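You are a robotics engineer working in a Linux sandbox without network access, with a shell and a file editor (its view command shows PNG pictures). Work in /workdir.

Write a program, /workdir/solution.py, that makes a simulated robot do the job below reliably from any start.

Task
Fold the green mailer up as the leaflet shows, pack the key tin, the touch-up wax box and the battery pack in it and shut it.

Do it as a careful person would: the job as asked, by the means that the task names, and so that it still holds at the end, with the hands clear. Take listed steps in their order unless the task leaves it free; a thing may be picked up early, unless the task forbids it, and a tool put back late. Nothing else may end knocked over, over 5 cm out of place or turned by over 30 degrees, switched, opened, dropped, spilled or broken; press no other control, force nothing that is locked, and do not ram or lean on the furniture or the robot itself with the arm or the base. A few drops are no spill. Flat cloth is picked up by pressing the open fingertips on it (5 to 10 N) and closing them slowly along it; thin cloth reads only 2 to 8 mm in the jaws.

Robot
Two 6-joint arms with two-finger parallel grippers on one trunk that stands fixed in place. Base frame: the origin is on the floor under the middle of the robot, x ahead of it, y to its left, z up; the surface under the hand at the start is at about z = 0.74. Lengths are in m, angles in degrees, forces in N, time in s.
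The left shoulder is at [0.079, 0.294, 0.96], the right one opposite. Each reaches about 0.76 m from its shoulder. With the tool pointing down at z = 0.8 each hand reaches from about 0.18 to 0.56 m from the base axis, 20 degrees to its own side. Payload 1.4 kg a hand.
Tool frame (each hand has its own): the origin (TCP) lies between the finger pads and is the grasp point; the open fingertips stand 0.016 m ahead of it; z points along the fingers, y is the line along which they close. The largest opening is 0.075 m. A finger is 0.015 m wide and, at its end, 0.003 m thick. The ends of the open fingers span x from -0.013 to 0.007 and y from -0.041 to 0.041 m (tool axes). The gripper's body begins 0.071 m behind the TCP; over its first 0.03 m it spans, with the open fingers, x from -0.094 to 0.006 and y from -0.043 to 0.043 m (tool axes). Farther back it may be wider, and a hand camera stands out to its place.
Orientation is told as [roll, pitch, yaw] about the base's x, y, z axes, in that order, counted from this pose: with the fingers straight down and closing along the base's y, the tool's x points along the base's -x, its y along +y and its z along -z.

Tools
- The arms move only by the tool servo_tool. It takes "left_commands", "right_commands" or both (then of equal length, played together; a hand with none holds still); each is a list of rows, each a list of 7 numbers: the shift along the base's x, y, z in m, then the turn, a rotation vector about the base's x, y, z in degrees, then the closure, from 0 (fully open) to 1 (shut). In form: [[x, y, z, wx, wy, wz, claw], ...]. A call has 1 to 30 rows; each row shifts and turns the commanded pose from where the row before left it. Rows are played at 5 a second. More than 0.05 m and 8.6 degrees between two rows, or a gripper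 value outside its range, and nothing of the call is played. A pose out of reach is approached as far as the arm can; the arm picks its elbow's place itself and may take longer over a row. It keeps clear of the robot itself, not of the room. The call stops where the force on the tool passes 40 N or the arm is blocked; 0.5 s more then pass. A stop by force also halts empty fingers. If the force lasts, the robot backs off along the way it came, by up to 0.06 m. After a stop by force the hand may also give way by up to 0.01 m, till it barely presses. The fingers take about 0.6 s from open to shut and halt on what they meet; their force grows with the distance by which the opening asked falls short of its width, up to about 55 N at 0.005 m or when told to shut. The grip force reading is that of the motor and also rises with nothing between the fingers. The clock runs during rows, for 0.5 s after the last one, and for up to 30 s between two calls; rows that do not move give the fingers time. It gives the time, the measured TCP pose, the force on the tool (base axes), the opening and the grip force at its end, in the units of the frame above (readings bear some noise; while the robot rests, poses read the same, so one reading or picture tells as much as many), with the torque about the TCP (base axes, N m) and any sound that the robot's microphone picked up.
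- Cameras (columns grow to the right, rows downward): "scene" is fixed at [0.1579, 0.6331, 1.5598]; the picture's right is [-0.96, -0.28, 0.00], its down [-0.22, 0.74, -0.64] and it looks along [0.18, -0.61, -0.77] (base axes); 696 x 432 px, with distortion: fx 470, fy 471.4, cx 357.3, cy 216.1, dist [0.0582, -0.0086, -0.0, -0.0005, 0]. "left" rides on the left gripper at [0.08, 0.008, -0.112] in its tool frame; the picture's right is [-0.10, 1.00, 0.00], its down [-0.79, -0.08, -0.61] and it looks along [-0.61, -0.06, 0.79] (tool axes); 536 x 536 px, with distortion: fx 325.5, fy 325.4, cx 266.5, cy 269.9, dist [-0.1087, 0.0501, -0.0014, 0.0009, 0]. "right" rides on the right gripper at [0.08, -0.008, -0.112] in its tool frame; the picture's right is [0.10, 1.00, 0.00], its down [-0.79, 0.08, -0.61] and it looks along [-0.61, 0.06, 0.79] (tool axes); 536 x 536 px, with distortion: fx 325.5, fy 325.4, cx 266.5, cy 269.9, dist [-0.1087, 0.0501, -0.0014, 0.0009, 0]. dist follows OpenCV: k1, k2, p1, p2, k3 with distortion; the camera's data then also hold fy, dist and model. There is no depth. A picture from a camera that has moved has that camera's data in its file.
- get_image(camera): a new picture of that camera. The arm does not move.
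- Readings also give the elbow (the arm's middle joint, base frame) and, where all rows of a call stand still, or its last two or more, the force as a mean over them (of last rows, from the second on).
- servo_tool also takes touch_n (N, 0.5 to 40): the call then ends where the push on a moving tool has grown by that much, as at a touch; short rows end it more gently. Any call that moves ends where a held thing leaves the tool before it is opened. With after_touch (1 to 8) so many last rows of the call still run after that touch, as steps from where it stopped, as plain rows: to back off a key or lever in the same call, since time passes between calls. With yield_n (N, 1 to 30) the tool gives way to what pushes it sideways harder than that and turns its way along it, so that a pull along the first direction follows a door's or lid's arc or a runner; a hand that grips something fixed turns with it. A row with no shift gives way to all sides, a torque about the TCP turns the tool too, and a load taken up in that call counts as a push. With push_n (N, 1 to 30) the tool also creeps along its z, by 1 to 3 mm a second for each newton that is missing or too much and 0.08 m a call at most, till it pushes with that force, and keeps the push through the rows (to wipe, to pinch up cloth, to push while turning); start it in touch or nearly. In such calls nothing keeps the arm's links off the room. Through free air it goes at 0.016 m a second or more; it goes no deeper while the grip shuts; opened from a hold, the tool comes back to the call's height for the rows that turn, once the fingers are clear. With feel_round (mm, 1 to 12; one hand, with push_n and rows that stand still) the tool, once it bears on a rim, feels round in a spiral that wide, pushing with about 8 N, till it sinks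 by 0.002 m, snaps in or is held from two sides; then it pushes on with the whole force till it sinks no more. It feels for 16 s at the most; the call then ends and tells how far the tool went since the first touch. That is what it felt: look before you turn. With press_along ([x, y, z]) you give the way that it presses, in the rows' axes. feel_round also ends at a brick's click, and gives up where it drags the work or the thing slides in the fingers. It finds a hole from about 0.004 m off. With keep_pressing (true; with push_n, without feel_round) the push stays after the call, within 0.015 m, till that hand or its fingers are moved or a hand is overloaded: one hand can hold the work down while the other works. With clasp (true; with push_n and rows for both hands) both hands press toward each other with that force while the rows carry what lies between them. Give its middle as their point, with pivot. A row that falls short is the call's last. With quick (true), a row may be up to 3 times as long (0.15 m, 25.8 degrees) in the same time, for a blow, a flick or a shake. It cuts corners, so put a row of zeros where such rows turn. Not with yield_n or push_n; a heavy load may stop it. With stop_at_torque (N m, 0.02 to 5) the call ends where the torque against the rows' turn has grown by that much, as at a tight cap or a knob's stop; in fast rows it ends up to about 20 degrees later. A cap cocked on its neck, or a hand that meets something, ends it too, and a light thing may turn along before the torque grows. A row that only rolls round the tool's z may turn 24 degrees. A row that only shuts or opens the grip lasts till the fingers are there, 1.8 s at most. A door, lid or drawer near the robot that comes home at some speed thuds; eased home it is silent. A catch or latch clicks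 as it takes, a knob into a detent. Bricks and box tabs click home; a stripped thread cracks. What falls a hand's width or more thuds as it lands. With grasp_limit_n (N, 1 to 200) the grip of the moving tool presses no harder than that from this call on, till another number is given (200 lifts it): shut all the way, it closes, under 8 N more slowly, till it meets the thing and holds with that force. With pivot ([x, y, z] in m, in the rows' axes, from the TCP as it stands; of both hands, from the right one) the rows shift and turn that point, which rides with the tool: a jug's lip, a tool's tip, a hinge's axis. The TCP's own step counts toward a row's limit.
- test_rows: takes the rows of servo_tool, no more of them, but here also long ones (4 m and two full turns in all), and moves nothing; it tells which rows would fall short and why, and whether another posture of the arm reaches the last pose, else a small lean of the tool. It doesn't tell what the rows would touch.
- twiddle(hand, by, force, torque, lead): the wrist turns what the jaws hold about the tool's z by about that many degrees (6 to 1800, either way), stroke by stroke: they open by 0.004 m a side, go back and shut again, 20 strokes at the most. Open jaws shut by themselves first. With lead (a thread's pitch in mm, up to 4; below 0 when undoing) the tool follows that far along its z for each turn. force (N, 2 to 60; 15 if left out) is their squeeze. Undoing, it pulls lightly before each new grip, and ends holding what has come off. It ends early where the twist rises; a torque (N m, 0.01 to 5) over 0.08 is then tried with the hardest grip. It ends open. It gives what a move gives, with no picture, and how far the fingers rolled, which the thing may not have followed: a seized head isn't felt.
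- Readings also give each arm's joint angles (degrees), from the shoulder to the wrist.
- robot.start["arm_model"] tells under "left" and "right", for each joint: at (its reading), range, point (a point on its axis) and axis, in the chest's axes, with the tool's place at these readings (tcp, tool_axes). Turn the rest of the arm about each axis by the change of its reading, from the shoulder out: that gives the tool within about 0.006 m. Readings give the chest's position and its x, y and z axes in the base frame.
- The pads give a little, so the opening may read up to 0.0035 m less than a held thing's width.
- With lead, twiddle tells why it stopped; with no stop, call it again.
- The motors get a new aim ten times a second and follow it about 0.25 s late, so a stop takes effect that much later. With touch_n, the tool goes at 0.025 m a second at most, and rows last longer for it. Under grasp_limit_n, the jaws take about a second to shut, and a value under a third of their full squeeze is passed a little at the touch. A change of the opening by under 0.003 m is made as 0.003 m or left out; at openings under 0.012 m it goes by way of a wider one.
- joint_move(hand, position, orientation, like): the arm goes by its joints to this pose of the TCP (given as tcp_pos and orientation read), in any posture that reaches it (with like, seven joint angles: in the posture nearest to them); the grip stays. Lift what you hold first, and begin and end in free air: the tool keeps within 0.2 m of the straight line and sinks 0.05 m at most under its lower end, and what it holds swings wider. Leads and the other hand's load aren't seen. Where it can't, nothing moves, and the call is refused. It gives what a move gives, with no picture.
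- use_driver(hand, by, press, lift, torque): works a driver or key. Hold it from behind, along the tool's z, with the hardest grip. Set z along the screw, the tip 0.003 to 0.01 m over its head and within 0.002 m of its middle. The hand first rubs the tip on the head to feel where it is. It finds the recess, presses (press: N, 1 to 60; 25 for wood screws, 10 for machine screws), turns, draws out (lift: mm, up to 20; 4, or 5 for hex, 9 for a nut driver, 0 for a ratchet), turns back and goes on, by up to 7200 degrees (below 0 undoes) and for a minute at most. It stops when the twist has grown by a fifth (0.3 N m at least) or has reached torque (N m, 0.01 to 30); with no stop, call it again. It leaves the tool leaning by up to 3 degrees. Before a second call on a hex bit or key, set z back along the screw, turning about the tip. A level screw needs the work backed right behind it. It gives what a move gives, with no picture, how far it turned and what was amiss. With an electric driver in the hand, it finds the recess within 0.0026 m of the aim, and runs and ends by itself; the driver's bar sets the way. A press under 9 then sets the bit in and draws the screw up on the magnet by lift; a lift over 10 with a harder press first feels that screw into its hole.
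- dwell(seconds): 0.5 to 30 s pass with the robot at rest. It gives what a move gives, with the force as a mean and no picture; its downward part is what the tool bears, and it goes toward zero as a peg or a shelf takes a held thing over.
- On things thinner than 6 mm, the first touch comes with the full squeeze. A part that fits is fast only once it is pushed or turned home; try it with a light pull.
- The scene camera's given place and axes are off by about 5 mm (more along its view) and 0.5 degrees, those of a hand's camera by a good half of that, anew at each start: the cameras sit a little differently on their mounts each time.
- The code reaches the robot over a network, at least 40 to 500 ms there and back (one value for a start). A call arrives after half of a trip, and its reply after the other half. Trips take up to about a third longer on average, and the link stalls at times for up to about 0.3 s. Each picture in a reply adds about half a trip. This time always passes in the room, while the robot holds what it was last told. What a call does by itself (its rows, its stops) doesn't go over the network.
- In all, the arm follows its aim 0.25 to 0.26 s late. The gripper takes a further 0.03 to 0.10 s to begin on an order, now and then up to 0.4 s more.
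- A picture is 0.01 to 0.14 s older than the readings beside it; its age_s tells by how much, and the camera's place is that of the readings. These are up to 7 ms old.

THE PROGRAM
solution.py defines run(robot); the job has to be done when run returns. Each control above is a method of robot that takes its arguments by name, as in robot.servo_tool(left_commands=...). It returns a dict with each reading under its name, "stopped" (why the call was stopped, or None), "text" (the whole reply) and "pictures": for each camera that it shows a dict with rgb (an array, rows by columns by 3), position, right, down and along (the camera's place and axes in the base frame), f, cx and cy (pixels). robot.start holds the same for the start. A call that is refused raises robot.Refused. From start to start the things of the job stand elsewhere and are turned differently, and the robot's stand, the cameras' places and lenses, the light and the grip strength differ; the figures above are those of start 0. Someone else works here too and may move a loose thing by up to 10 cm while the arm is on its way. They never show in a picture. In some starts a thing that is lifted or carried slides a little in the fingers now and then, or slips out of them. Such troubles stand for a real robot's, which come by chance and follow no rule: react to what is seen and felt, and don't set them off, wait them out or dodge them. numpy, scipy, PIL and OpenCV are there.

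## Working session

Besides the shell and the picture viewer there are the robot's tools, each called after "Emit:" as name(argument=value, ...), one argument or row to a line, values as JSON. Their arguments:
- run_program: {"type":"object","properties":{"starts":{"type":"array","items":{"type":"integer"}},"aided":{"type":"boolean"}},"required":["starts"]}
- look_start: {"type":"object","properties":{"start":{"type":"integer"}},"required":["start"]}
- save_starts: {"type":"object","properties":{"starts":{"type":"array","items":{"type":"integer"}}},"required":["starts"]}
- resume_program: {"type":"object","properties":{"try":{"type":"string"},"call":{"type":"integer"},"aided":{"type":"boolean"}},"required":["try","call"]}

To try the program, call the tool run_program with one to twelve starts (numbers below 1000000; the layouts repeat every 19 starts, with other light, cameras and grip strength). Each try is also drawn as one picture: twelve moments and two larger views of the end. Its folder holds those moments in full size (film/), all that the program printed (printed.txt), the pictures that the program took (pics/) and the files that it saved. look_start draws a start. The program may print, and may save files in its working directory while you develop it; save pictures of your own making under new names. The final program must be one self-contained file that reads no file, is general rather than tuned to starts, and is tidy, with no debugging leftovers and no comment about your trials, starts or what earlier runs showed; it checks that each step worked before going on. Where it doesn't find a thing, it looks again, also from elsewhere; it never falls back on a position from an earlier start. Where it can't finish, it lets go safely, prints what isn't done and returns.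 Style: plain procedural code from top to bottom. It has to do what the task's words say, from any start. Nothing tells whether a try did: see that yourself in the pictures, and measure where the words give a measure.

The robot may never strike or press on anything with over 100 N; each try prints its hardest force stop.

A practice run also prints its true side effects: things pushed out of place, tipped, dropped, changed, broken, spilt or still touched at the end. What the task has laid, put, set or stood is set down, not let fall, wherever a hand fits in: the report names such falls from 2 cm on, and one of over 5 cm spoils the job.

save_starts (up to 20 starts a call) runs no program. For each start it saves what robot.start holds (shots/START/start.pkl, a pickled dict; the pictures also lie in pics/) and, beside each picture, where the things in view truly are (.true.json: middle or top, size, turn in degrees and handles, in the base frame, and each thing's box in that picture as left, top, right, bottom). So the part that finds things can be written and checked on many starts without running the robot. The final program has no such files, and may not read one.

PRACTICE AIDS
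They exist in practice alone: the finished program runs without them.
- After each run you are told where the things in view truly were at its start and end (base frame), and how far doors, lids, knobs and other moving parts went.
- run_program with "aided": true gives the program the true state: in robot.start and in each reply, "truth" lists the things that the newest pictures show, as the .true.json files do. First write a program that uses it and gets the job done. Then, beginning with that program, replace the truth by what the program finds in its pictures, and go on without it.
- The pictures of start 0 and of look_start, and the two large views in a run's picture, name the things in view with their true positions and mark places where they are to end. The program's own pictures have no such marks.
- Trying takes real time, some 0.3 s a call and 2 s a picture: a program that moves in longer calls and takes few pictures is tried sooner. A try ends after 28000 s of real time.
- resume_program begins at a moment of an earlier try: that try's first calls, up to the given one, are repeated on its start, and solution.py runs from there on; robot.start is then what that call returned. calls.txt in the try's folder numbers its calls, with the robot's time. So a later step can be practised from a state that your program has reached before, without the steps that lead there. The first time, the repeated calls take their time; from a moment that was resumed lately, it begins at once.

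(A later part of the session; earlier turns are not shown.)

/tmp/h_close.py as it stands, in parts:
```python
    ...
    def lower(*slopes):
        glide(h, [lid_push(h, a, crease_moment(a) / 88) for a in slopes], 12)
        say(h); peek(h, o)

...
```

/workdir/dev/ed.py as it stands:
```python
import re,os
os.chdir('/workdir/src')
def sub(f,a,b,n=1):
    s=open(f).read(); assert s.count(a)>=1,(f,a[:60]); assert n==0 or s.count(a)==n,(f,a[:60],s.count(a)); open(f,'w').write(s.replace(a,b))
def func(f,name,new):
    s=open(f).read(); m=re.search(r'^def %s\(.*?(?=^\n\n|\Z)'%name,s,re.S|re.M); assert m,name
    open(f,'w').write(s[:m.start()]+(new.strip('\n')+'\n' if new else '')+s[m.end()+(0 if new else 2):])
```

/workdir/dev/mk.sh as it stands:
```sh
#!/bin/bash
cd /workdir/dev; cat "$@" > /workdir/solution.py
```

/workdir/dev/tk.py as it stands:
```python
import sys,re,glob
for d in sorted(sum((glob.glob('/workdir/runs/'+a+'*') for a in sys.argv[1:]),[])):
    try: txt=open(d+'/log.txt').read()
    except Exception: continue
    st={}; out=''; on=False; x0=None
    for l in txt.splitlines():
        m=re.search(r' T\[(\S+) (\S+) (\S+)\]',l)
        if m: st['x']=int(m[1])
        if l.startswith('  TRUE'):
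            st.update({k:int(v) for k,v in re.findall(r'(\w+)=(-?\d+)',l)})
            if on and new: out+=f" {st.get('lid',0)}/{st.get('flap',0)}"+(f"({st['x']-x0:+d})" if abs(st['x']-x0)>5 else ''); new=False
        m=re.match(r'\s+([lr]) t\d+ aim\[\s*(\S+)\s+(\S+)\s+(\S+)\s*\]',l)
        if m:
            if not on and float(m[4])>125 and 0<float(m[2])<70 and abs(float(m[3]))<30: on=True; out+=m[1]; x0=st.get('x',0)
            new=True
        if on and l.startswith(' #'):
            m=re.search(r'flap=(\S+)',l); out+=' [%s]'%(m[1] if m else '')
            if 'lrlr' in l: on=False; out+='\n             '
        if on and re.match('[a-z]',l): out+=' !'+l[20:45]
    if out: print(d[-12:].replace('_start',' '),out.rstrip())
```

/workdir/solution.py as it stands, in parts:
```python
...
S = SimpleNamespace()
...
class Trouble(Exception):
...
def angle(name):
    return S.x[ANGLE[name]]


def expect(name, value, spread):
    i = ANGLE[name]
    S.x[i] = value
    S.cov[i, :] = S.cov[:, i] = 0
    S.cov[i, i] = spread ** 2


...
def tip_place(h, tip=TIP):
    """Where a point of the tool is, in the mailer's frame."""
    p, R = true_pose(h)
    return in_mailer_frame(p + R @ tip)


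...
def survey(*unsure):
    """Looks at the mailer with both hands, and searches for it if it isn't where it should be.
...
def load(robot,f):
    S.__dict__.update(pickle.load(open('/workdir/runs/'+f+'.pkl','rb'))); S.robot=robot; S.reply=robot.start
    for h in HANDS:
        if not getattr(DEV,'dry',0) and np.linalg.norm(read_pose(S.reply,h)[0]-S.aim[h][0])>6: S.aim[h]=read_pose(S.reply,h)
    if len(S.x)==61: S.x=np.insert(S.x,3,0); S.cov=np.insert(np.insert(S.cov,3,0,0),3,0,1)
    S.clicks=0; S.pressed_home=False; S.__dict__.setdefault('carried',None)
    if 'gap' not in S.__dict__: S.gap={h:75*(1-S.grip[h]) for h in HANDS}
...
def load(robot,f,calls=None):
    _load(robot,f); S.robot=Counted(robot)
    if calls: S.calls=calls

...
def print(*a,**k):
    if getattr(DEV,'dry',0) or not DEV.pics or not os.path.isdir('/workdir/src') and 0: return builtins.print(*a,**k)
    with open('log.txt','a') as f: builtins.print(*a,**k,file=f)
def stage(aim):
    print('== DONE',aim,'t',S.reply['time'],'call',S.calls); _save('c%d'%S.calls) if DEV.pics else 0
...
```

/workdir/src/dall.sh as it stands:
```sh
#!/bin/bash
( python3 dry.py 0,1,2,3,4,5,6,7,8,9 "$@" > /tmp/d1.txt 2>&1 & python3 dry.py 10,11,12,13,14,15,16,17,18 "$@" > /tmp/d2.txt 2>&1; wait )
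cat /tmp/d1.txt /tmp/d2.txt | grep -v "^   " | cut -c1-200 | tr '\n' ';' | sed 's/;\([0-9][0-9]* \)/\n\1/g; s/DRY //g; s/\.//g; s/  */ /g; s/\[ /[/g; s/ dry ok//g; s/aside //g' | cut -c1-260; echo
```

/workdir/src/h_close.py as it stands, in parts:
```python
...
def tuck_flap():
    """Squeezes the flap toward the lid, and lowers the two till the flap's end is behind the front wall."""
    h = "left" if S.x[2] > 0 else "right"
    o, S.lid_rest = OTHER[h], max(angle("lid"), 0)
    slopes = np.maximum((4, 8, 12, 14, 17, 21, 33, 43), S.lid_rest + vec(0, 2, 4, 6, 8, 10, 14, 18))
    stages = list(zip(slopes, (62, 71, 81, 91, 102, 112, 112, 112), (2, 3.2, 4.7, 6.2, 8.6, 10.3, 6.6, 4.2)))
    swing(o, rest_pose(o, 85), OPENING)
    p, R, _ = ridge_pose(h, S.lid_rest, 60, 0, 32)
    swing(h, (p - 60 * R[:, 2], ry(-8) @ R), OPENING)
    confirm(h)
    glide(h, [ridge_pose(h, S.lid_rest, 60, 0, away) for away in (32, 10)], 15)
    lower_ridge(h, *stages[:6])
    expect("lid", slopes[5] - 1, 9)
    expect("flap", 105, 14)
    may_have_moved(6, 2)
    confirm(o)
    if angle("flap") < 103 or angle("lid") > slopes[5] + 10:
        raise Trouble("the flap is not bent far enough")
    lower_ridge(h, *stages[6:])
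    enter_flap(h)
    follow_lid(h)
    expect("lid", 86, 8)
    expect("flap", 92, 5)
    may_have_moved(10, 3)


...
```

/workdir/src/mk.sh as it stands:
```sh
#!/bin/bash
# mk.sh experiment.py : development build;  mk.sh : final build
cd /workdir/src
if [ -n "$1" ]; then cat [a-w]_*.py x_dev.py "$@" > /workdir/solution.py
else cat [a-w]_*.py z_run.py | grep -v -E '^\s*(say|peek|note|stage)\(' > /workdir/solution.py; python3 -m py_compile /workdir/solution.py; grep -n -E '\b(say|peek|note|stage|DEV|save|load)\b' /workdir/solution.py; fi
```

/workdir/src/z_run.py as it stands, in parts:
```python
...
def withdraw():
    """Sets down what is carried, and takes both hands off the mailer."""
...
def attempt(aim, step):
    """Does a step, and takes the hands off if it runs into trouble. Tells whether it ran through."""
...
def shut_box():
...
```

```bash
cd /workdir; cut -c1-150 runs/093_start318/log.txt
```

```text
   l t746 aim[-31.2   3.5  75.6] at[-19.8  -9.4  93.6] F[-3.  4. 15.] gap50.4
   l t748 aim[-18.8   2.   98.5] at[-16.4   3.9  97.8] F[-1.  0.  1.] gap50.4
  TRUE  back=91 front=89 Lfe=90 Linn=91 Lwin=103 Lout=90 Ltop=88 lid=62 Rwin=99 Rtop=80 flap=105 x=388 y=25
   l t750 aim[ -3.2   1.8 112.3] at[ -6.    2.9 112.4] F[-6.  0.  2.] gap50.6
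  TRUE  lid=53 flap=97 x=395 y=23 yaw=2
   l t751 aim[ -1.8   2.1 111.1] at[ -6.5   2.2 111.6] F[ 2. -1.  2.] gap45.1
  TRUE  lid=55 flap=103
   l t753 aim[-14.1   2.3 100.6] at[-13.3   0.4 103.2] F[ 2. -0.  4.] gap44.9
  TRUE  lid=61 flap=100
   l t754 aim[-23.8   3.3  87.6] at[-14.8  -4.3  99.3] F[-1.  4. 13.] gap45.8
  TRUE  
   l t756 aim[-28.6   4.   74.9] at[-13.9 -10.   96.2] F[-3.  6. 17.] gap46.2
  TRUE  front=91 flap=103 x=399 y=18
   l t758 aim[-17.5   2.3  97.5] at[-14.4  -0.8 100.9] F[-4.  1.  2.] gap44.9
  TRUE  lid=64 Rfe=90 flap=84 x=401 y=22
   l t759 aim[ -2.    2.1 111.3] at[ -3.8   2.  111.3] F[ 1. -2.  2.] gap44.7
  TRUE  lid=59 Rinn=100 flap=81 x=407
   l t761 aim[ -0.5   2.3 110.3] at[ -4.    1.8 109.2] F[ 3. -0.  2.] gap40.9
  TRUE  lid=61
   l t762 aim[-12.8   2.6  99.8] at[-11.2   2.5 100.2] F[ 2. -0.  2.] gap40.9
  TRUE  lid=67 flap=76
   l t764 aim[-22.4   3.6  87. ] at[-17.8   3.3  88.2] F[ 5. -2.  0.] gap40.9
  TRUE  lid=74 flap=71
   l t765 aim[-27.2   4.3  74.4] at[-22.3   3.7  78.1] F[1. 1. 3.] gap40.9
  TRUE  lid=78 flap=70
   l t767 aim[-48.3   6.6  72.1] at[-39.3   5.8  75.1] F[-3.  1.  2.] gap56.3
  TRUE  lid=84 flap=67
   l t768 aim[-55.2   9.2  68.4] at[-42.7   5.   74.3] F[-3.  2.  8.] gap64.3
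  TRUE  lid=86 flap=55
   l t769 aim[-60.1  11.3  63.8] at[-44.9   3.3  74.9] F[-4.  7. 19.] gap74.5
  TRUE  flap=43 x=410
 #1 lrlr t774 763/945 d[-31   0   0] box[405  10   0] T[410 22 1] lid=50 flap=55 Ltop=95/88 Rtop=96/79 Rinn=90/100
== DONE folding the flap t 774.5 call 538
== DONE folding the wings t 774.5 call 538
 #2 r t782 96/119 d[-2 -1  0] box[405  11   0] T[410 22 1] Ltop=95/88 Rtop=96/79 Rinn=90/100
   r t786 aim[-37.4   3.1 122.7] at[-40.1   0.7 125. ] F[ 0. -1.  4.] gap65.9
  TRUE  lid=52 Rout=90 flap=62
   r t787 aim[-33.    2.3 115. ] at[-37.4  -0.3 114.5] F[ 2.  2. -1.] gap65.9
  TRUE  lid=59 flap=66
   r t788 aim[-26.3   1.5 108. ] at[-32.6  -0.  108. ] F[ 4.  2. -0.] gap65.9
  TRUE  lid=66 flap=68
   r t789 aim[-18.7   0.6 102.5] at[-23.1  -0.6 104.2] F[ 2. -0.  2.] gap65.9
  TRUE  x=424
   r t791 aim[ -6.3  -0.4 100.5] at[-10.5  -1.2 101.5] F[-1. -2.  2.] gap57.3
  TRUE  lid=64 flap=74 x=444
   r t792 aim[  0.4  -1.4 100.2] at[ -3.7  -2.2 100.2] F[-3. -1.  2.] gap49.6
  TRUE  lid=66 x=450 yaw=4
 #3 l t792 137/178 d[-31   4  -1] box[436  11   2] T[450 23 4] lid=61/66 flap=87/75 Ltop=95/88 Rtop=96/79 Rinn=90/100
tucking the flap in: the flap is not bent far enough
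 #4 lrlr t802 754/943 d[-6  0  0] box[445  12   2] T[450 23 4] lid=50 flap=69 Ltop=96/88 Rtop=95/79 Rinn=91/100
 #5 l t810 93/117 d[-3  0 -1] box[445  12   2] T[450 23 4] Ltop=96/88 Rtop=95/79 Rinn=91/100
   l t813 aim[-37.1  -3.  122.9] at[-38.7  -5.3 122.7] F[-4.  3.  1.] gap67.0
  TRUE  lid=51 flap=68
   l t814 aim[-32.7  -2.2 115.2] at[-35.2  -4.  114.4] F[ 4. -1. -1.] gap67.0
  TRUE  lid=58
   l t816 aim[-25.9  -1.3 108.3] at[-30.4  -4.3 107.3] F[ 3. -2. -0.] gap67.0
  TRUE  lid=66
   l t817 aim[-18.1  -0.5 102.9] at[-20.7  -3.7 103.6] F[-1.  0.  3.] gap64.0
  TRUE  flap=71 x=469 y=24 yaw=6
   l t818 aim[ -5.6   0.6 100.9] at[ -8.5  -3.1 102.4] F[-1. -1.  2.] gap57.1
  TRUE  flap=74 x=481 y=26
   l t820 aim[  1.2   1.6 100.8] at[ -2.7  -1.5 100.3] F[-4.  2.  2.] gap49.3
  TRUE  x=489
 #6 r t820 176/232 d[-40   6  -1] box[477  14   5] T[489 26 6] lid=63/67 flap=86/75 Ltop=95/88 Rfe=84/90 Rtop=95/79 Rinn=91/100
tucking the flap in: the flap is not bent far enough
 #7 lrlr t830 694/880 d[-9  0  1] box[485  12   4] T[490 26 6] lid=50 flap=68 Ltop=96/88 Rfe=84/90 Rtop=95/79 Rinn=91/100
 #8 l t838 92/120 d[-2 -1 -1] box[485  12   4] T[490 26 6] Ltop=96/88 Rtop=95/79 Rinn=91/100
   l t841 aim[-37.   -2.9 122.8] at[-33.8  -1.6 125.5] F[ 0. -0.  2.] gap65.1
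  TRUE  lid=51 flap=68
   l t842 aim[-32.5  -2.1 115. ] at[-31.7  -0.6 115.3] F[ 5. -2. -0.] gap65.1
  TRUE  lid=61
   l t844 aim[-25.7  -1.1 108.1] at[-27.    0.2 107.7] F[-1. -0. -0.] gap65.1
  TRUE  lid=69 x=491
   l t845 aim[-17.9  -0.1 102.7] at[-16.3   1.2 104.4] F[2. 0. 2.] gap65.1
  TRUE  lid=67 x=512 y=29 yaw=4
   l t846 aim[ -5.3   1.2 100.6] at[ -4.6   1.1 102.1] F[-4.  2.  2.] gap58.2
  TRUE  flap=73 x=525
   l t847 aim[  1.6   2.3 100.4] at[  1.6   2.7 101.1] F[-2.  1.  2.] gap49.1
  TRUE  flap=75 x=533
 #9 r t847 144/180 d[-34  -8  -1] box[518  17   2] T[533 30 3] lid=66 flap=104/75 Ltop=96/88 Rfe=84/90 Rtop=95/79 Rinn=92/100
   l t850 aim[-11.4   1.1  91. ] at[-8.2  1.5 93.5] F[-6.  2.  2.] gap49.1
  TRUE  x=562 y=31 yaw=0
   l t851 aim[-20.8   0.4  81.4] at[-13.3   0.3  85.5] F[ 5. -2. -1.] gap49.1
  TRUE  lid=73 flap=70
   l t853 aim[-12.7  -1.9 105.1] at[ -6.   -0.6 108. ] F[-7.  2.  1.] gap49.1
  TRUE  lid=62 flap=68
   l t854 aim[-22.5  -1.9  92.1] at[-13.8  -0.6  93.5] F[ 7. -2. -1.] gap49.1
  TRUE  lid=70
   l t856 aim[-28.2  -0.7  78.2] at[-19.4  -0.1  81.3] F[ 4. -1.  0.] gap49.1
  TRUE  lid=76
   l t858 aim[-51.5   4.6  68.5] at[-39.1   4.2  74.2] F[-4.  1.  2.] gap56.3
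  TRUE  lid=84 flap=66
   l t859 aim[-57.3   7.   64.2] at[-42.3   2.6  73.9] F[-5.  3.  8.] gap64.3
  TRUE  lid=86 flap=54
   l t860 aim[-61.3   9.2  58.8] at[-44.6   1.6  74.6] F[-5.  4. 15.] gap74.8
  TRUE  flap=46 x=565
 #10 lrlr t866 650/778 d[-46  -6  -2] box[557  16  -1] T[565 31 1] lid=55/53 flap=52/55 Lfe=84/90 Ltop=96/88 Rtop=94/79 Rinn=92/100
 #11 r t874 94/115 d[-6 -2  1] box[564  17   0] T[565 31 1] Ltop=96/88 Rtop=94/79 Rinn=92/100
   r t878 aim[-38.1   2.7 117.6] at[-36.5   5.6 120.6] F[-0.  0.  2.] gap65.9
  TRUE  lid=56 flap=63
   r t879 aim[-33.1   1.8 110.1] at[-34.5   3.9 108.2] F[6. 4. 0.] gap65.9
  TRUE  lid=66 flap=66
   r t880 aim[-25.7   0.6 103.7] at[-27.4   1.9 101.8] F[5. 2. 0.] gap65.9
  TRUE  lid=69 flap=69 x=576
   r t881 aim[-17.4  -0.6  98.9] at[-18.7   1.   97.2] F[3. 2. 1.] gap65.9
  TRUE  flap=71 x=590 yaw=3
   r t882 aim[-4.6 -2.4 97.5] at[-7.  -0.5 96.8] F[-8. -4.  1.] gap58.0
  TRUE  flap=75 x=602
   r t883 aim[ 2.5 -3.9 97.6] at[ 0.5 -0.8 98.1] F[-4. -1.  0.] gap49.1
  TRUE  x=613
 #12 l t883 105/138 d[-35  12   0] box[604  15   2] T[613 32 3] lid=64/68 flap=105/76 Ltop=96/88 Rtop=94/79 Rinn=92/100
tucking the flap in: the mailer is not where it was
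 #13 lrlr t894 684/810 d[-2 -1  0] box[604  15   2] T[613 32 3] lid=58/53 flap=65/68 Ltop=96/88 Rfe=85/90 Rtop=94/79 Rinn=92/100
Not done tucking the flap in
```

```bash
cd /workdir; sed -n '/^def follow_lid/,/^def press_lid/p' old/src_088/h_close.py | sed -n '10,80p'; sed -n '/^def shut_box/,/^def run/p' old/src_088/z_run.py; python3 dev/tk.py 079_start217 080 081 082 083 | cut -c1-200
```

```text
    ease_off(h, 10 * UP, 70 * UP)


def behind_box(h, x, y):
    return at(spot(h, x, y, 55), sided(h, rz(2) @ rx(-66) @ DOWN), vec(6, 0, 16))


def tuck_flap():
    """Squeezes the flap toward the lid, and lowers the two till the flap's end is behind the front wall.
    With a lid that already leans far forward this would push the box away, so the other hand then backs it."""
    h = "left" if S.x[2] > 0 else "right"
    o, S.lid_rest = OTHER[h], np.clip(angle("lid"), 0, 48)
    backed = S.lid_rest > 18

    def lower(*stages):
        for slope, flap, force in stages:
            paths = {h: line(h, [ridge_pose(h, max(slope, S.lid_rest), flap, force)], 5)}
            if backed:
                paths[o] = line(o, [behind_box(o, 63 - 1.6 * force, 15)], 6)
            move(paths)
            say(h); peek(o)

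    if backed:
        swing(o, behind_box(o, 82, 140), 0)
        glide(o, [behind_box(o, 82, 15), behind_box(o, 62, 15)], 20)
    else:
        swing(o, rest_pose(o, 85), OPENING)
    p, R, _ = ridge_pose(h, S.lid_rest, 60, 0, 32)
    swing(h, (p - 60 * R[:, 2], ry(-8) @ R), OPENING)
    confirm(h)
    glide(h, [ridge_pose(h, S.lid_rest, 60, 0, away) for away in (32, 10)], 15)
    lower((4, 62, 2), (8, 71, 3.2), (12, 81, 4.7), (14, 91, 6.2), (17, 102, 8.6), (21, 112, 10.3))
    expect("lid", max(20, S.lid_rest), 9)
    expect("flap", 105, 14)
    if not backed:
        may_have_moved(6, 2)
        confirm(o)
        if angle("flap") < 103 or angle("lid") > 31:
            raise Trouble("the flap is not bent far enough")
    lower((33, 112, 6.6), (43, 112, 4.2), (52, 112, 2.9), (60, 112, 1.9), (68, 112, 1.7))
    follow_lid(h)
    expect("lid", 86, 8)
    expect("flap", 92, 5)
    may_have_moved(10, 3)
    if backed:
        ease_off(o, vec(15, 0, 0), spot(o, 15, 60, 60))


def press_lid(h):
def shut_box():
    def squared(step):
        def do(count):
            if angle("lid") < 18:
                square_box(vec(378, 8, 0), 15, 5)
            step(count)
        return do

    wings = "left wing", "right wing"
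    achieve("folding the flap", lambda: angle("flap") > 45, squared(lambda count: fold_flap("left", 96 + 6 * count)),
            lambda: survey("flap"))
    achieve("folding the wings", lambda: min(map(angle, wings)) > 84, squared(lambda count: fold_wings()), lambda: survey(*wings))
    achieve("tucking the flap in", lambda: angle("lid") > 62, squared(lambda count: tuck_flap()), lambda: survey("lid", "flap"), 4)
    achieve("pressing the lid shut", lambda: S.pressed_home and angle("lid") > 76, lambda count: press_lid("left"),
            lambda: survey("lid"), 5)


def run(robot):
079 217 l 7/54 13/61 17/74 23/86 31/94(+12) 38/94(+23) 48/80(+23) 57/70(+23) [116/70] 63/70(+40) 70/70(+40) 78/67(+40) 82/54(+40) 85/52(+40) 85/40(+42) [41]
082 217 l 6/60 9/72 12/84 12/96 12/112 12/115 [117/115] 24/115 35/115 44/115 54/115 70/103(+10) 83/96(+7) 89/90(+7) 91/88(+7) [85]
083 217 l 6/61 9/74 11/88 11/98 11/115 13/115 [117/115] 24/115 34/115 45/115 59/110(+7) 67/110(+7) 79/99 85/94 91/88 [85]
```

```bash
cd /workdir/src; cp ../old/src_088/h_close.py h_close.py; python3 - <<'E'
import sys,re; sys.path.insert(0,'/workdir/dev')
from ed import *
sub('h_close.py','''    lower((33, 112, 6.6), (43, 112, 4.2), (52, 112, 2.9), (60, 112, 1.9), (68, 112, 1.7))
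''','''    lower((33, 112, 6.6), (43, 112, 4.2), (52, 112, 2.9), (60, 112, 1.9))
    height = tip_place(h)[2]
    lower((68, 112, 1.7))
    if tip_place(h)[2] > max(height - 8, 90):
        expect("lid", 28, 10)
        expect("flap", 60, 8)
        raise Trouble("the flap's end has landed on the front wall")
''')
sub('h_close.py','np.clip(angle("lid"), 0, 48)','max(angle("lid"), 0)')
sub('h_close.py','''    backed = S.lid_rest > 18
''','''    backed = S.lid_rest > 14
    if S.lid_rest > 42:
        raise Trouble("the lid leans too far to squeeze the flap")
''')
E
cat > e9.py <<'E'
def run(robot):
    load(robot,'088_start318/c473',501)
    x0=pickle.load(open('/workdir/runs/088_start318/o074.pkl','rb'))
    S.x,S.cov,S.seen_at=x0[0],x0[1],x0[2]
    log=pickle.load(open('/workdir/runs/088_start318/log.pkl','rb'))
    aims=[a for a,r in log if abs(r['time']-745.8)<0.15][0]; S.aim.update(aims); S.gap={'left':48.3,'right':75.}
    def rest():
        expect("lid", 28, 10); expect("flap", 60, 8); raise Trouble('landed')
    try:
        attempt('tuck',rest); survey('lid','flap'); stage('aborted')
        shut_box(); print('SHUT')
    except (Trouble, robot.Refused) as t:
        print('Not done',t); withdraw()
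E
./mk.sh z_run.py e9.py; python3 -m py_compile ../solution.py
```

```text
(no output)
```

Emit:
resume_program(
  try="088_start318",
  call=501,
  aided=true,
)

```text
start 318: the program ran to its end; ended at 821 s after 65 calls; force stops 0; side effects: none; picture: runs/094_start318/film.png
truly, at the start (base frame, m): green mailer middle [0.418, 0.091, 0.741], turned -86.0 degrees; key tin middle [0.619, 0.364, 0.748], turned -122.0 degrees; green mailer inside top [0.422, 0.092, 0.743], turned -86.0 degrees; touch-up wax box middle [0.583, -0.168, 0.748], turned 126.0 degrees; battery pack middle [0.332, -0.145, 0.749], turned -42.0 degrees; green mailer left front ear middle [0.32, 0.206, 0.741], turned to -0.0 degrees (shut 90.0, open 0.0); green mailer right front ear middle [0.338, -0.036, 0.741], turned to -0.0 degrees (shut 90.0, open 0.0); green mailer left outer wall middle [0.409, 0.221, 0.741], turned to -0.0 degrees (shut 90.0, open 0.0); green mailer left wall top middle [0.406, 0.256, 0.741], turned to 0.0 degrees (shut 90.0, open 0.0); green mailer left inner wall middle [0.404, 0.29, 0.741], turned to 0.0 degrees (shut 90.0, open 0.0); green mailer right inner wall middle [0.433, -0.107, 0.741], turned to 0.0 degrees (shut 90.0, open 0.0); green mailer right wall top middle [0.43, -0.073, 0.741], turned to 0.0 degrees (shut 90.0, open 0.0); green mailer front wall middle [0.328, 0.085, 0.741], turned to 0.0 degrees (shut 90.0, open 0.0); green mailer right outer wall middle [0.428, -0.038, 0.741], turned to -0.0 degrees (shut 90.0, open 0.0); green mailer left back ear middle [0.498, 0.219, 0.741], turned to 0.0 degrees (shut 90.0, open 0.0); green mailer back wall middle [0.509, 0.098, 0.741], turned to -0.0 degrees (shut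 90.0, open 0.0)
truly, at the end (base frame, m): green mailer middle [0.385, 0.029, 0.741], turned -85.0 degrees; green mailer left wall top middle [0.377, 0.124, 0.805], turned to 87.7 degrees (shut 90.0, open 0.0); green mailer right wall top middle [0.393, -0.066, 0.805], turned to 79.1 degrees (shut 90.0, open 0.0); green mailer right front ear middle [0.36, -0.068, 0.772], turned to 89.5 degrees (shut 90.0, open 0.0); green mailer right lid wing middle [0.393, -0.054, 0.779], turned to 98.6 degrees (shut 90.0, open 0.0); green mailer left lid wing middle [0.379, 0.111, 0.779], turned to 102.6 degrees (shut 90.0, open 0.0); green mailer left front ear middle [0.344, 0.121, 0.772], turned to 89.5 degrees (shut 90.0, open 0.0); green mailer right inner wall middle [0.393, -0.062, 0.775], turned to 100.1 degrees (shut 90.0, open 0.0); green mailer left outer wall middle [0.377, 0.127, 0.773], turned to 89.6 degrees (shut 90.0, open 0.0); green mailer right outer wall middle [0.394, -0.069, 0.773], turned to 89.7 degrees (shut 90.0, open 0.0); green mailer left inner wall middle [0.378, 0.12, 0.774], turned to 91.6 degrees (shut 90.0, open 0.0); green mailer lid middle [0.386, 0.029, 0.802], turned to 91.5 degrees (shut 90.0, open 0.0); green mailer front wall middle [0.326, 0.024, 0.773], turned to 89.2 degrees (shut 90.0, open 0.0); green mailer tuck flap middle [0.329, 0.024, 0.772], turned to 88.1 degrees (shut 90.0, open 0.0); green mailer back wall middle [0.444, 0.034, 0.773], turned to 90.8 degrees (shut 90.0, open 0.0)
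truly, parts that move: green mailer left front ear turns from 90 (shut) to 0 (open) degrees: -0 at the start, -0 to 89.5 on the way, 89.5 at the end; green mailer right front ear turns from 90 (shut) to 0 (open) degrees: -0 at the start, -0 to 89.5 on the way, 89.5 at the end; green mailer left outer wall turns from 90 (shut) to 0 (open) degrees: -0 at the start, -0 to 89.6 on the way, 89.6 at the end; green mailer left wall top turns from 90 (shut) to 0 (open) degrees: 0 at the start, 0 to 88.2 on the way, 87.7 at the end; green mailer left inner wall turns from 90 (shut) to 0 (open) degrees: 0 at the start, 0 to 91.6 on the way, 91.6 at the end; green mailer right inner wall turns from 90 (shut) to 0 (open) degrees: 0 at the start, 0 to 100.1 on the way, 100.1 at the end; green mailer right wall top turns from 90 (shut) to 0 (open) degrees: 0 at the start, 0 to 79.6 on the way, 79.1 at the end; green mailer front wall turns from 90 (shut) to 0 (open) degrees: 0 at the start, 0 to 91.2 on the way, 89.2 at the end
```

```bash
cd /workdir; cut -c1-150 runs/094_start318/log.txt | head -90
```

```text
tuck: landed
 #1 lrlr t757 827/1033 d[-5 -8 -1] box[380  17  -1] T[384 29 1] lid=36 flap=68 Ltop=96/88 Rfe=84/90 Rtop=97/80 Rinn=90/100
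== DONE aborted t 757.1 call 510
== DONE folding the flap t 757.1 call 510
== DONE folding the wings t 757.1 call 510
 #2 r t769 56/84 d[ 2 -1  1] box[380  17  -1] T[381 29 2] Lfe=84/90 Ltop=96/88 Rtop=96/80 Rinn=90/100
   r t773 aim[-16.9   2.3 146.2] at[-17.    2.5 147.4] F[1. 0. 2.] gap67.0
  TRUE  back=91 front=91 Lfe=90 Linn=91 Lwin=103 Lout=90 Ltop=88 lid=35 Rinn=100 Rwin=99 flap=68 x=380 y=29 yaw=2
   r t774 aim[-12.2   1.4 139.8] at[-14.6   1.6 139. ] F[3. 2. 3.] gap67.0
  TRUE  lid=39 flap=76
   r t775 aim[ -6.    0.2 133. ] at[-11.6   1.4 132.9] F[1. 1. 2.] gap67.0
  TRUE  flap=88
   r t777 aim[  1.2  -1.  126.8] at[ -8.1   0.6 127.6] F[1. 1. 2.] gap64.3
  TRUE  flap=100
   r t778 aim[ 12.9  -2.7 121. ] at[ -3.2   0.8 121.8] F[-9. -2.  3.] gap58.4
  TRUE  flap=115 x=378
   r t781 aim[ 20.2  -4.1 118.5] at[ -4.7  -0.4 120.7] F[-7. -2.  4.] gap50.4
  TRUE  lid=43 yaw=5
   r t782 aim[ 11.7  -1.2 121.2] at[ -3.4  -0.2 121.2] F[-9. -4.  3.] gap50.2
  TRUE  x=381
   r t784 aim[ -2.8   0.1 114.7] at[ -8.6   0.2 113.1] F[3. 1. 2.] gap50.0
  TRUE  lid=51 x=384
   r t786 aim[-15.7  -0.3 102.5] at[-16.7   0.8 100.9] F[0. 1. 2.] gap50.0
  TRUE  lid=60
   r t788 aim[-25.3  -1.2  89.3] at[-20.2   1.8  90.9] F[ 0. -1.  2.] gap49.6
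  TRUE  lid=65 x=386
   r t789 aim[-30.6  -3.   75.2] at[-24.    1.4  80.4] F[ 0. -0.  4.] gap48.9
  TRUE  lid=71
   r t791 aim[-49.   -7.4  70.4] at[-33.9  -2.9  76.5] F[-2. -1.  4.] gap56.5
  TRUE  lid=79 flap=99
   r t792 aim[-55.9 -10.2  66.4] at[-37.9  -3.5  72.9] F[-2. -1.  3.] gap63.6
  TRUE  lid=86 Rtop=79 flap=93
   r t793 aim[-60.7 -12.4  61.5] at[-43.2  -3.8  69.8] F[-3. -2. 10.] gap74.5
  TRUE  front=89 lid=91 flap=88
 #3 lrlr t801 561/724 d[10  1 -1] box[380  19   4] T[385 29 5] lid=92 flap=85/88 Lfe=84/90 Ltop=96/88 Rfe=84/90 Rtop=96/79 Rinn=90/100
== DONE tucking the flap in t 800.9 call 552
 #4 l t810 63/70 d[ 0 -1 -2] box[380  19   3] T[385 29 5] Ltop=96/88 Rfe=84/90 Rtop=97/79 Rinn=89/100
   l t815 aim[-51.   20.2  49.4] at[-45.9  12.3  60. ] F[-4.  6. 23.] gap0.0
  TRUE  Rfe=90 Rout=90
 #5 lrlr t821 507/621 d[-1  0  0] box[382  19   3] T[385 29 5] lid=93 Lfe=83/90 Ltop=97/88 Rfe=84/90 Rtop=97/79 Rinn=89/100
== DONE pressing the lid shut t 820.7 call 566
SHUT
```

```bash
cd /workdir/src; python3 - <<'E'
import sys,re; sys.path.insert(0,'/workdir/dev')
from ed import *
sub('h_close.py','max(angle("lid"), 0)','np.clip(angle("lid"), 0, 48)')
sub('h_close.py','''    if S.lid_rest > 42:
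        raise Trouble("the lid leans too far to squeeze the flap")
''','')
sub('h_close.py','expect("lid", 28, 10)\n        expect("flap", 60, 8)','expect("lid", 33, 10)\n        expect("flap", 64, 8)')
E
diff ../old/src_088/h_close.py h_close.py; diff ../old/src_088/z_run.py z_run.py; for f in a_kin b_model c_vision d_motion e_find f_fold g_pack; do cmp $f.py ../old/src_088/$f.py; done
./mk.sh z_run.py; timeout 500 ./dall.sh | cut -c1-60; ./mk.sh; mkdir -p ../old/src_095; cp *.py ../old/src_095/; cp ../solution.py ../old/solution_095.py; wc ../solution.py; python3 -m pyflakes ../solution.py 2>&1 | head
```

```text
138c138
<     backed = S.lid_rest > 18
---
>     backed = S.lid_rest > 14
165c165,171
<     lower((33, 112, 6.6), (43, 112, 4.2), (52, 112, 2.9), (60, 112, 1.9), (68, 112, 1.7))
---
>     lower((33, 112, 6.6), (43, 112, 4.2), (52, 112, 2.9), (60, 112, 1.9))
>     height = tip_place(h)[2]
>     lower((68, 112, 1.7))
>     if tip_place(h)[2] > max(height - 8, 90):
>         expect("lid", 33, 10)
>         expect("flap", 64, 8)
>         raise Trouble("the flap's end has landed on the front wall")
17c17,18
<             play({h: [(p, R, gap)] * 3 + steps((p, R, gap), (p + away, R, gap), 20)})
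---
>             lifted = p + 12 * UP
>             play({h: [(p, R, gap)] * 3 + [(lifted, R, gap)] * 2 + steps((lifted, R, gap), (lifted + away, R, gap), 20)})
159a161
>         """The flap of a lid that leans forward would be in the way of the hand that slides the box."""
161c163
<             if angle("lid") < 18:
---
>             if angle("lid") < 11:
167c169
<     achieve("folding the flap", lambda: angle("flap") > 45, squared(lambda count: fold_flap("left", 96 + 6 * count)),
---
>     achieve("folding the flap", lambda: angle("flap") > 52, squared(lambda count: fold_flap("left", 96 + 4 * count)),
171c173
<     achieve("pressing the lid shut", lambda: S.pressed_home and angle("lid") > 76, lambda count: press_lid("left"),
---
>     achieve("pressing the lid shut", lambda: S.pressed_home and angle("lid") > 72, lambda count: press_lid("left"),
0 628 305;tou [475 -162 -1] [516 -162 0];bat [265 -217 80] [
1 648 311;bat [559 -300 115] [556 -328 0];pull tou [633 -272
2 604 297;key [283 321 159] [356 358 0];bat [311 -276 158] [
3 629 304;tou [478 -200 99] [516 -224 0];key [537 262 -125] 
4 630 305;key [389 256 -6] [492 296 0];bat [558 -108 126] [5
5 638 306;key [561 175 -81] [548 216 0];tou [254 -253 150] [
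6 597 288;key [649 240 -57] [548 238 0]
7 626 305;key [444 263 -27] [492 296 0];bat [281 -386 176] [
8 626 303;key [437 300 98] [492 326 0];tou [473 -161 15] [52
9 610 289
10 632 306;key [493 276 50] [508 280 0];tou [393 -243 -107] 
11 629 305;tou [592 -139 19] [548 -216 0];bat [508 -135 75] 
12 626 304;key [425 297 59] [428 352 0];bat [340 -290 -138] 
13 650 308;pull key [701 202 -72] [666 241 -72];pull key [66
14 629 303;bat [332 -146 -42] [516 -202 0];tou [583 -169 126
15 579 278
16 647 309;key [462 174 67] [508 216 0];pull tou [586 -296 8
17 620 297;bat [334 -269 -168] [484 -228 0]
18 624 304;tou [470 -107 175] [516 -138 0];bat [427 -229 -11

 2084 12618 88323 ../solution.py
python3.13: No module named pyflakes
```

```bash
cd /workdir; python3 - <<'E'
import glob,re,pickle
for d in sorted(glob.glob('runs/08[58]_*')):
    out=[]
    for m in re.finditer(r'== DONE (packing the battery pack|folding the flap|folding the wings) t \S+ call (\d+)',open(d+'/log.txt').read()):
        x=pickle.load(open(f'{d}/c{m[2]}.pkl','rb'))['x']; out.append(f"{x[6]:.0f}({x[0]:.0f},{x[1]:.0f},{x[2]:.0f})")
    print(d[5:],*out)
E
```

```text
085_start138 -0(389,26,-1) 1(377,13,-1) -0(384,19,-2)
085_start142 0(397,12,-0) 2(384,13,-2) -0(401,20,-4)
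085_start156 0(388,21,-1) 2(377,12,-2) 1(381,19,-4)
085_start159 0(391,20,-0) 2(384,11,-2) 0(394,16,-3)
085_start161 0(396,20,-1) 2(381,11,-2) 0(391,20,-4)
085_start165 0(412,60,-1) 1(385,11,-2) -0(398,19,-3)
085_start213 -0(393,18,-1) 2(389,12,-2) 0(401,18,-2)
085_start218 -0(386,14,-4) 1(386,17,-5) -1(389,14,0)
085_start222 -0(433,42,-2) 2(386,12,-1) -0(399,18,-1)
085_start223 0(405,42,-1) 2(389,9,-2) -0(404,13,-2)
088_start309 0(397,24,-4) 1(386,9,-2) -1(397,12,-1)
088_start311 0(392,26,1) 2(381,14,-1) -0(393,23,-2)
088_start312 -0(405,44,-1) 1(380,13,-1) 1(395,21,-2)
088_start313 0(406,21,-2) 2(388,13,-1) -0(408,19,-2)
088_start314 1(400,14,-0) 1(383,12,-2) -0(389,17,-3)
088_start315 2(389,26,0) 1(380,15,-2) 0(390,18,-2)
088_start316 1(408,30,-1) 2(395,11,-2) -1(408,17,-1)
088_start317 -0(424,42,-1) 2(382,11,-2) 1(392,16,-4)
088_start318 0(406,53,1) 2(385,14,-0) 1(405,22,-1)
088_start321 1(394,42,-3) 3(376,11,-1) 1(391,14,-0)
```

Emit:
run_program(
  starts=[236,237,238,239,240,241,242,243,244,245,246,247],
  aided=false,
)

```text
start 236: the program ran to its end; ended at 872 s after 515 calls; force stops 3, the hardest at 42 N; side effects: none; picture: runs/095_start236/film.png
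truly, at the start (base frame, m): green mailer middle [0.35, 0.072, 0.741], turned -79.0 degrees; key tin middle [0.437, 0.3, 0.748], turned 98.0 degrees; green mailer inside top [0.354, 0.072, 0.743], turned -79.0 degrees; touch-up wax box middle [0.473, -0.161, 0.748], turned 15.0 degrees; battery pack middle [0.489, -0.242, 0.749], turned 154.0 degrees; green mailer left outer wall middle [0.325, 0.199, 0.741], turned to -0.0 degrees (shut 90.0, open 0.0); green mailer left wall top middle [0.318, 0.233, 0.741], turned to 0.0 degrees (shut 90.0, open 0.0); green mailer left back ear middle [0.414, 0.208, 0.741], turned to 0.0 degrees (shut 90.0, open 0.0); green mailer left inner wall middle [0.311, 0.267, 0.741], turned to 0.0 degrees (shut 90.0, open 0.0); green mailer left front ear middle [0.239, 0.173, 0.741], turned to -0.0 degrees (shut 90.0, open 0.0); green mailer back wall middle [0.439, 0.089, 0.741], turned to -0.0 degrees (shut 90.0, open 0.0); green mailer left lid wing middle [0.505, 0.215, 0.741], turned to 0.0 degrees (shut 90.0, open 0.0); green mailer front wall middle [0.262, 0.054, 0.741], turned to 0.0 degrees (shut 90.0, open 0.0); green mailer lid middle [0.526, 0.107, 0.741], turned to -0.0 degrees (shut 90.0, open 0.0); green mailer right back ear middle [0.461, -0.03, 0.741], turned to 0.0 degrees (shut 90.0, open 0.0); green mailer right outer wall middle [0.376, -0.056, 0.741], turned to -0.0 degrees (shut 90.0, open 0.0)
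truly, at the end (base frame, m): green mailer middle [0.402, 0.003, 0.741], turned -89.0 degrees; green mailer right wall top middle [0.403, -0.093, 0.804], turned to 91.1 degrees (shut 90.0, open 0.0); green mailer left wall top middle [0.4, 0.098, 0.805], turned to 79.3 degrees (shut 90.0, open 0.0); green mailer right lid wing middle [0.404, -0.081, 0.779], turned to 99.3 degrees (shut 90.0, open 0.0); green mailer right front ear middle [0.37, -0.093, 0.772], turned to 89.5 degrees (shut 90.0, open 0.0); green mailer right outer wall middle [0.403, -0.096, 0.773], turned to 89.6 degrees (shut 90.0, open 0.0); green mailer right inner wall middle [0.403, -0.089, 0.773], turned to 88.3 degrees (shut 90.0, open 0.0); green mailer left front ear middle [0.367, 0.097, 0.772], turned to 89.5 degrees (shut 90.0, open 0.0); green mailer left lid wing middle [0.401, 0.084, 0.779], turned to 102.8 degrees (shut 90.0, open 0.0); green mailer left inner wall middle [0.4, 0.094, 0.775], turned to 100.0 degrees (shut 90.0, open 0.0); green mailer left outer wall middle [0.4, 0.101, 0.773], turned to 89.7 degrees (shut 90.0, open 0.0); green mailer lid middle [0.402, 0.003, 0.802], turned to 91.5 degrees (shut 90.0, open 0.0); green mailer front wall middle [0.342, 0.002, 0.773], turned to 89.2 degrees (shut 90.0, open 0.0); green mailer tuck flap middle [0.345, 0.002, 0.772], turned to 88.1 degrees (shut 90.0, open 0.0); green mailer back wall middle [0.46, 0.004, 0.773], turned to 90.8 degrees (shut 90.0, open 0.0); leaflet middle [0.767, 0.062, 0.873], turned -90.0 degrees
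truly, parts that move: green mailer left outer wall turns from 90 (shut) to 0 (open) degrees: -0 at the start, -2.4 to 90.5 on the way, 89.7 at the end; green mailer left wall top turns from 90 (shut) to 0 (open) degrees: 0 at the start, -1 to 81.6 on the way, 79.3 at the end; green mailer left back ear turns from 90 (shut) to 0 (open) degrees: 0 at the start, -18.1 to 163.5 on the way, 89.5 at the end; green mailer left inner wall turns from 90 (shut) to 0 (open) degrees: 0 at the start, 0 to 136.1 on the way, 100 at the end; green mailer left front ear turns from 90 (shut) to 0 (open) degrees: -0 at the start, -62.6 to 167.3 on the way, 89.5 at the end; green mailer back wall turns from 90 (shut) to 0 (open) degrees: -0 at the start, -0.8 to 146.3 on the way, 90.8 at the end; green mailer left lid wing turns from 90 (shut) to 0 (open) degrees: 0 at the start, 0 to 172 on the way, 102.8 at the end; green mailer front wall turns from 90 (shut) to 0 (open) degrees: 0 at the start, 0 to 156.6 on the way, 89.2 at the end
The mailer is folded, packed and shut.

start 237: the program ran to its end; ended at 827 s after 479 calls; force stops 1, the hardest at 43 N; side effects: none; picture: runs/095_start237/film.png
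truly, at the start (base frame, m): green mailer middle [0.359, -0.065, 0.741], turned -111.0 degrees; key tin middle [0.607, 0.198, 0.748], turned -10.0 degrees; green mailer inside top [0.362, -0.066, 0.743], turned -111.0 degrees; touch-up wax box middle [0.598, -0.312, 0.748], turned -135.0 degrees; battery pack middle [0.377, -0.333, 0.749], turned -64.0 degrees; green mailer right outer wall middle [0.312, -0.186, 0.741], turned to -0.0 degrees (shut 90.0, open 0.0); green mailer right wall top middle [0.299, -0.219, 0.741], turned to 0.0 degrees (shut 90.0, open 0.0); green mailer left front ear middle [0.319, 0.08, 0.741], turned to -0.0 degrees (shut 90.0, open 0.0); green mailer right inner wall middle [0.287, -0.251, 0.741], turned to 0.0 degrees (shut 90.0, open 0.0); green mailer right back ear middle [0.398, -0.21, 0.741], turned to 0.0 degrees (shut 90.0, open 0.0); green mailer front wall middle [0.275, -0.032, 0.741], turned to 0.0 degrees (shut 90.0, open 0.0); green mailer right front ear middle [0.232, -0.146, 0.741], turned to -0.0 degrees (shut 90.0, open 0.0); green mailer left outer wall middle [0.406, 0.056, 0.741], turned to -0.0 degrees (shut 90.0, open 0.0); green mailer left wall top middle [0.418, 0.089, 0.741], turned to 0.0 degrees (shut 90.0, open 0.0); green mailer right lid wing middle [0.487, -0.233, 0.741], turned to 0.0 degrees (shut 90.0, open 0.0); green mailer back wall middle [0.443, -0.098, 0.741], turned to -0.0 degrees (shut 90.0, open 0.0)
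truly, at the end (base frame, m): green mailer middle [0.382, 0.011, 0.741], turned -92.0 degrees; green mailer left wall top middle [0.385, 0.106, 0.804], turned to 92.5 degrees (shut 90.0, open 0.0); green mailer right wall top middle [0.379, -0.084, 0.805], turned to 77.4 degrees (shut 90.0, open 0.0); green mailer left front ear middle [0.352, 0.107, 0.772], turned to 89.5 degrees (shut 90.0, open 0.0); green mailer left lid wing middle [0.386, 0.093, 0.779], turned to 103.2 degrees (shut 90.0, open 0.0); green mailer left outer wall middle [0.385, 0.11, 0.773], turned to 89.6 degrees (shut 90.0, open 0.0); green mailer left inner wall middle [0.385, 0.103, 0.773], turned to 86.8 degrees (shut 90.0, open 0.0); green mailer right lid wing middle [0.38, -0.072, 0.779], turned to 98.9 degrees (shut 90.0, open 0.0); green mailer right inner wall middle [0.379, -0.08, 0.775], turned to 101.8 degrees (shut 90.0, open 0.0); green mailer right outer wall middle [0.379, -0.087, 0.773], turned to 89.7 degrees (shut 90.0, open 0.0); green mailer lid middle [0.383, 0.011, 0.802], turned to 91.5 degrees (shut 90.0, open 0.0); green mailer front wall middle [0.323, 0.013, 0.773], turned to 89.2 degrees (shut 90.0, open 0.0); green mailer tuck flap middle [0.326, 0.013, 0.772], turned to 88.1 degrees (shut 90.0, open 0.0); green mailer back wall middle [0.441, 0.009, 0.773], turned to 90.8 degrees (shut 90.0, open 0.0); pressure gauge middle [0.253, 0.445, 0.762], turned -90.0 degrees; hammer arrester middle [0.32, 0.464, 0.779], turned -90.0 degrees
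truly, parts that move: green mailer right outer wall turns from 90 (shut) to 0 (open) degrees: -0 at the start, -0.3 to 90.5 on the way, 89.7 at the end; green mailer right wall top turns from 90 (shut) to 0 (open) degrees: 0 at the start, 0 to 80.8 on the way, 77.4 at the end; green mailer left front ear turns from 90 (shut) to 0 (open) degrees: -0 at the start, -74.9 to 151.6 on the way, 89.5 at the end; green mailer right inner wall turns from 90 (shut) to 0 (open) degrees: 0 at the start, 0 to 128.8 on the way, 101.8 at the end; green mailer right back ear turns from 90 (shut) to 0 (open) degrees: 0 at the start, -18.2 to 138.3 on the way, 89.5 at the end; green mailer front wall turns from 90 (shut) to 0 (open) degrees: 0 at the start, 0 to 160.4 on the way, 89.2 at the end; green mailer right front ear turns from 90 (shut) to 0 (open) degrees: -0 at the start, -71.1 to 151.1 on the way, 89.5 at the end; green mailer left outer wall turns from 90 (shut) to 0 (open) degrees: -0 at the start, -3.7 to 90.6 on the way, 89.6 at the end
The mailer is folded, packed and shut.

start 238: the program ran to its end; ended at 843 s after 468 calls; force stops 0; side effects: none; picture: runs/095_start238/film.png
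truly, at the start (base frame, m): green mailer middle [0.248, -0.031, 0.741], turned -77.0 degrees; key tin middle [0.493, 0.276, 0.748], turned 50.0 degrees; green mailer inside top [0.252, -0.03, 0.743], turned -77.0 degrees; touch-up wax box middle [0.393, -0.243, 0.748], turned -107.0 degrees; battery pack middle [0.555, -0.208, 0.749], turned 45.0 degrees; green mailer left back ear middle [0.308, 0.108, 0.741], turned to 0.0 degrees (shut 90.0, open 0.0); green mailer left outer wall middle [0.219, 0.096, 0.741], turned to -0.0 degrees (shut 90.0, open 0.0); green mailer back wall middle [0.337, -0.01, 0.741], turned to -0.0 degrees (shut 90.0, open 0.0); green mailer left wall top middle [0.211, 0.13, 0.741], turned to 0.0 degrees (shut 90.0, open 0.0); green mailer left inner wall middle [0.203, 0.163, 0.741], turned to 0.0 degrees (shut 90.0, open 0.0); green mailer left lid wing middle [0.399, 0.118, 0.741], turned to 0.0 degrees (shut 90.0, open 0.0); green mailer front wall middle [0.16, -0.051, 0.741], turned to 0.0 degrees (shut 90.0, open 0.0); green mailer lid middle [0.423, 0.01, 0.741], turned to -0.0 degrees (shut 90.0, open 0.0); green mailer right outer wall middle [0.278, -0.157, 0.741], turned to -0.0 degrees (shut 90.0, open 0.0); green mailer right wall top middle [0.286, -0.191, 0.741], turned to 0.0 degrees (shut 90.0, open 0.0); green mailer right inner wall middle [0.293, -0.225, 0.741], turned to 0.0 degrees (shut 90.0, open 0.0)
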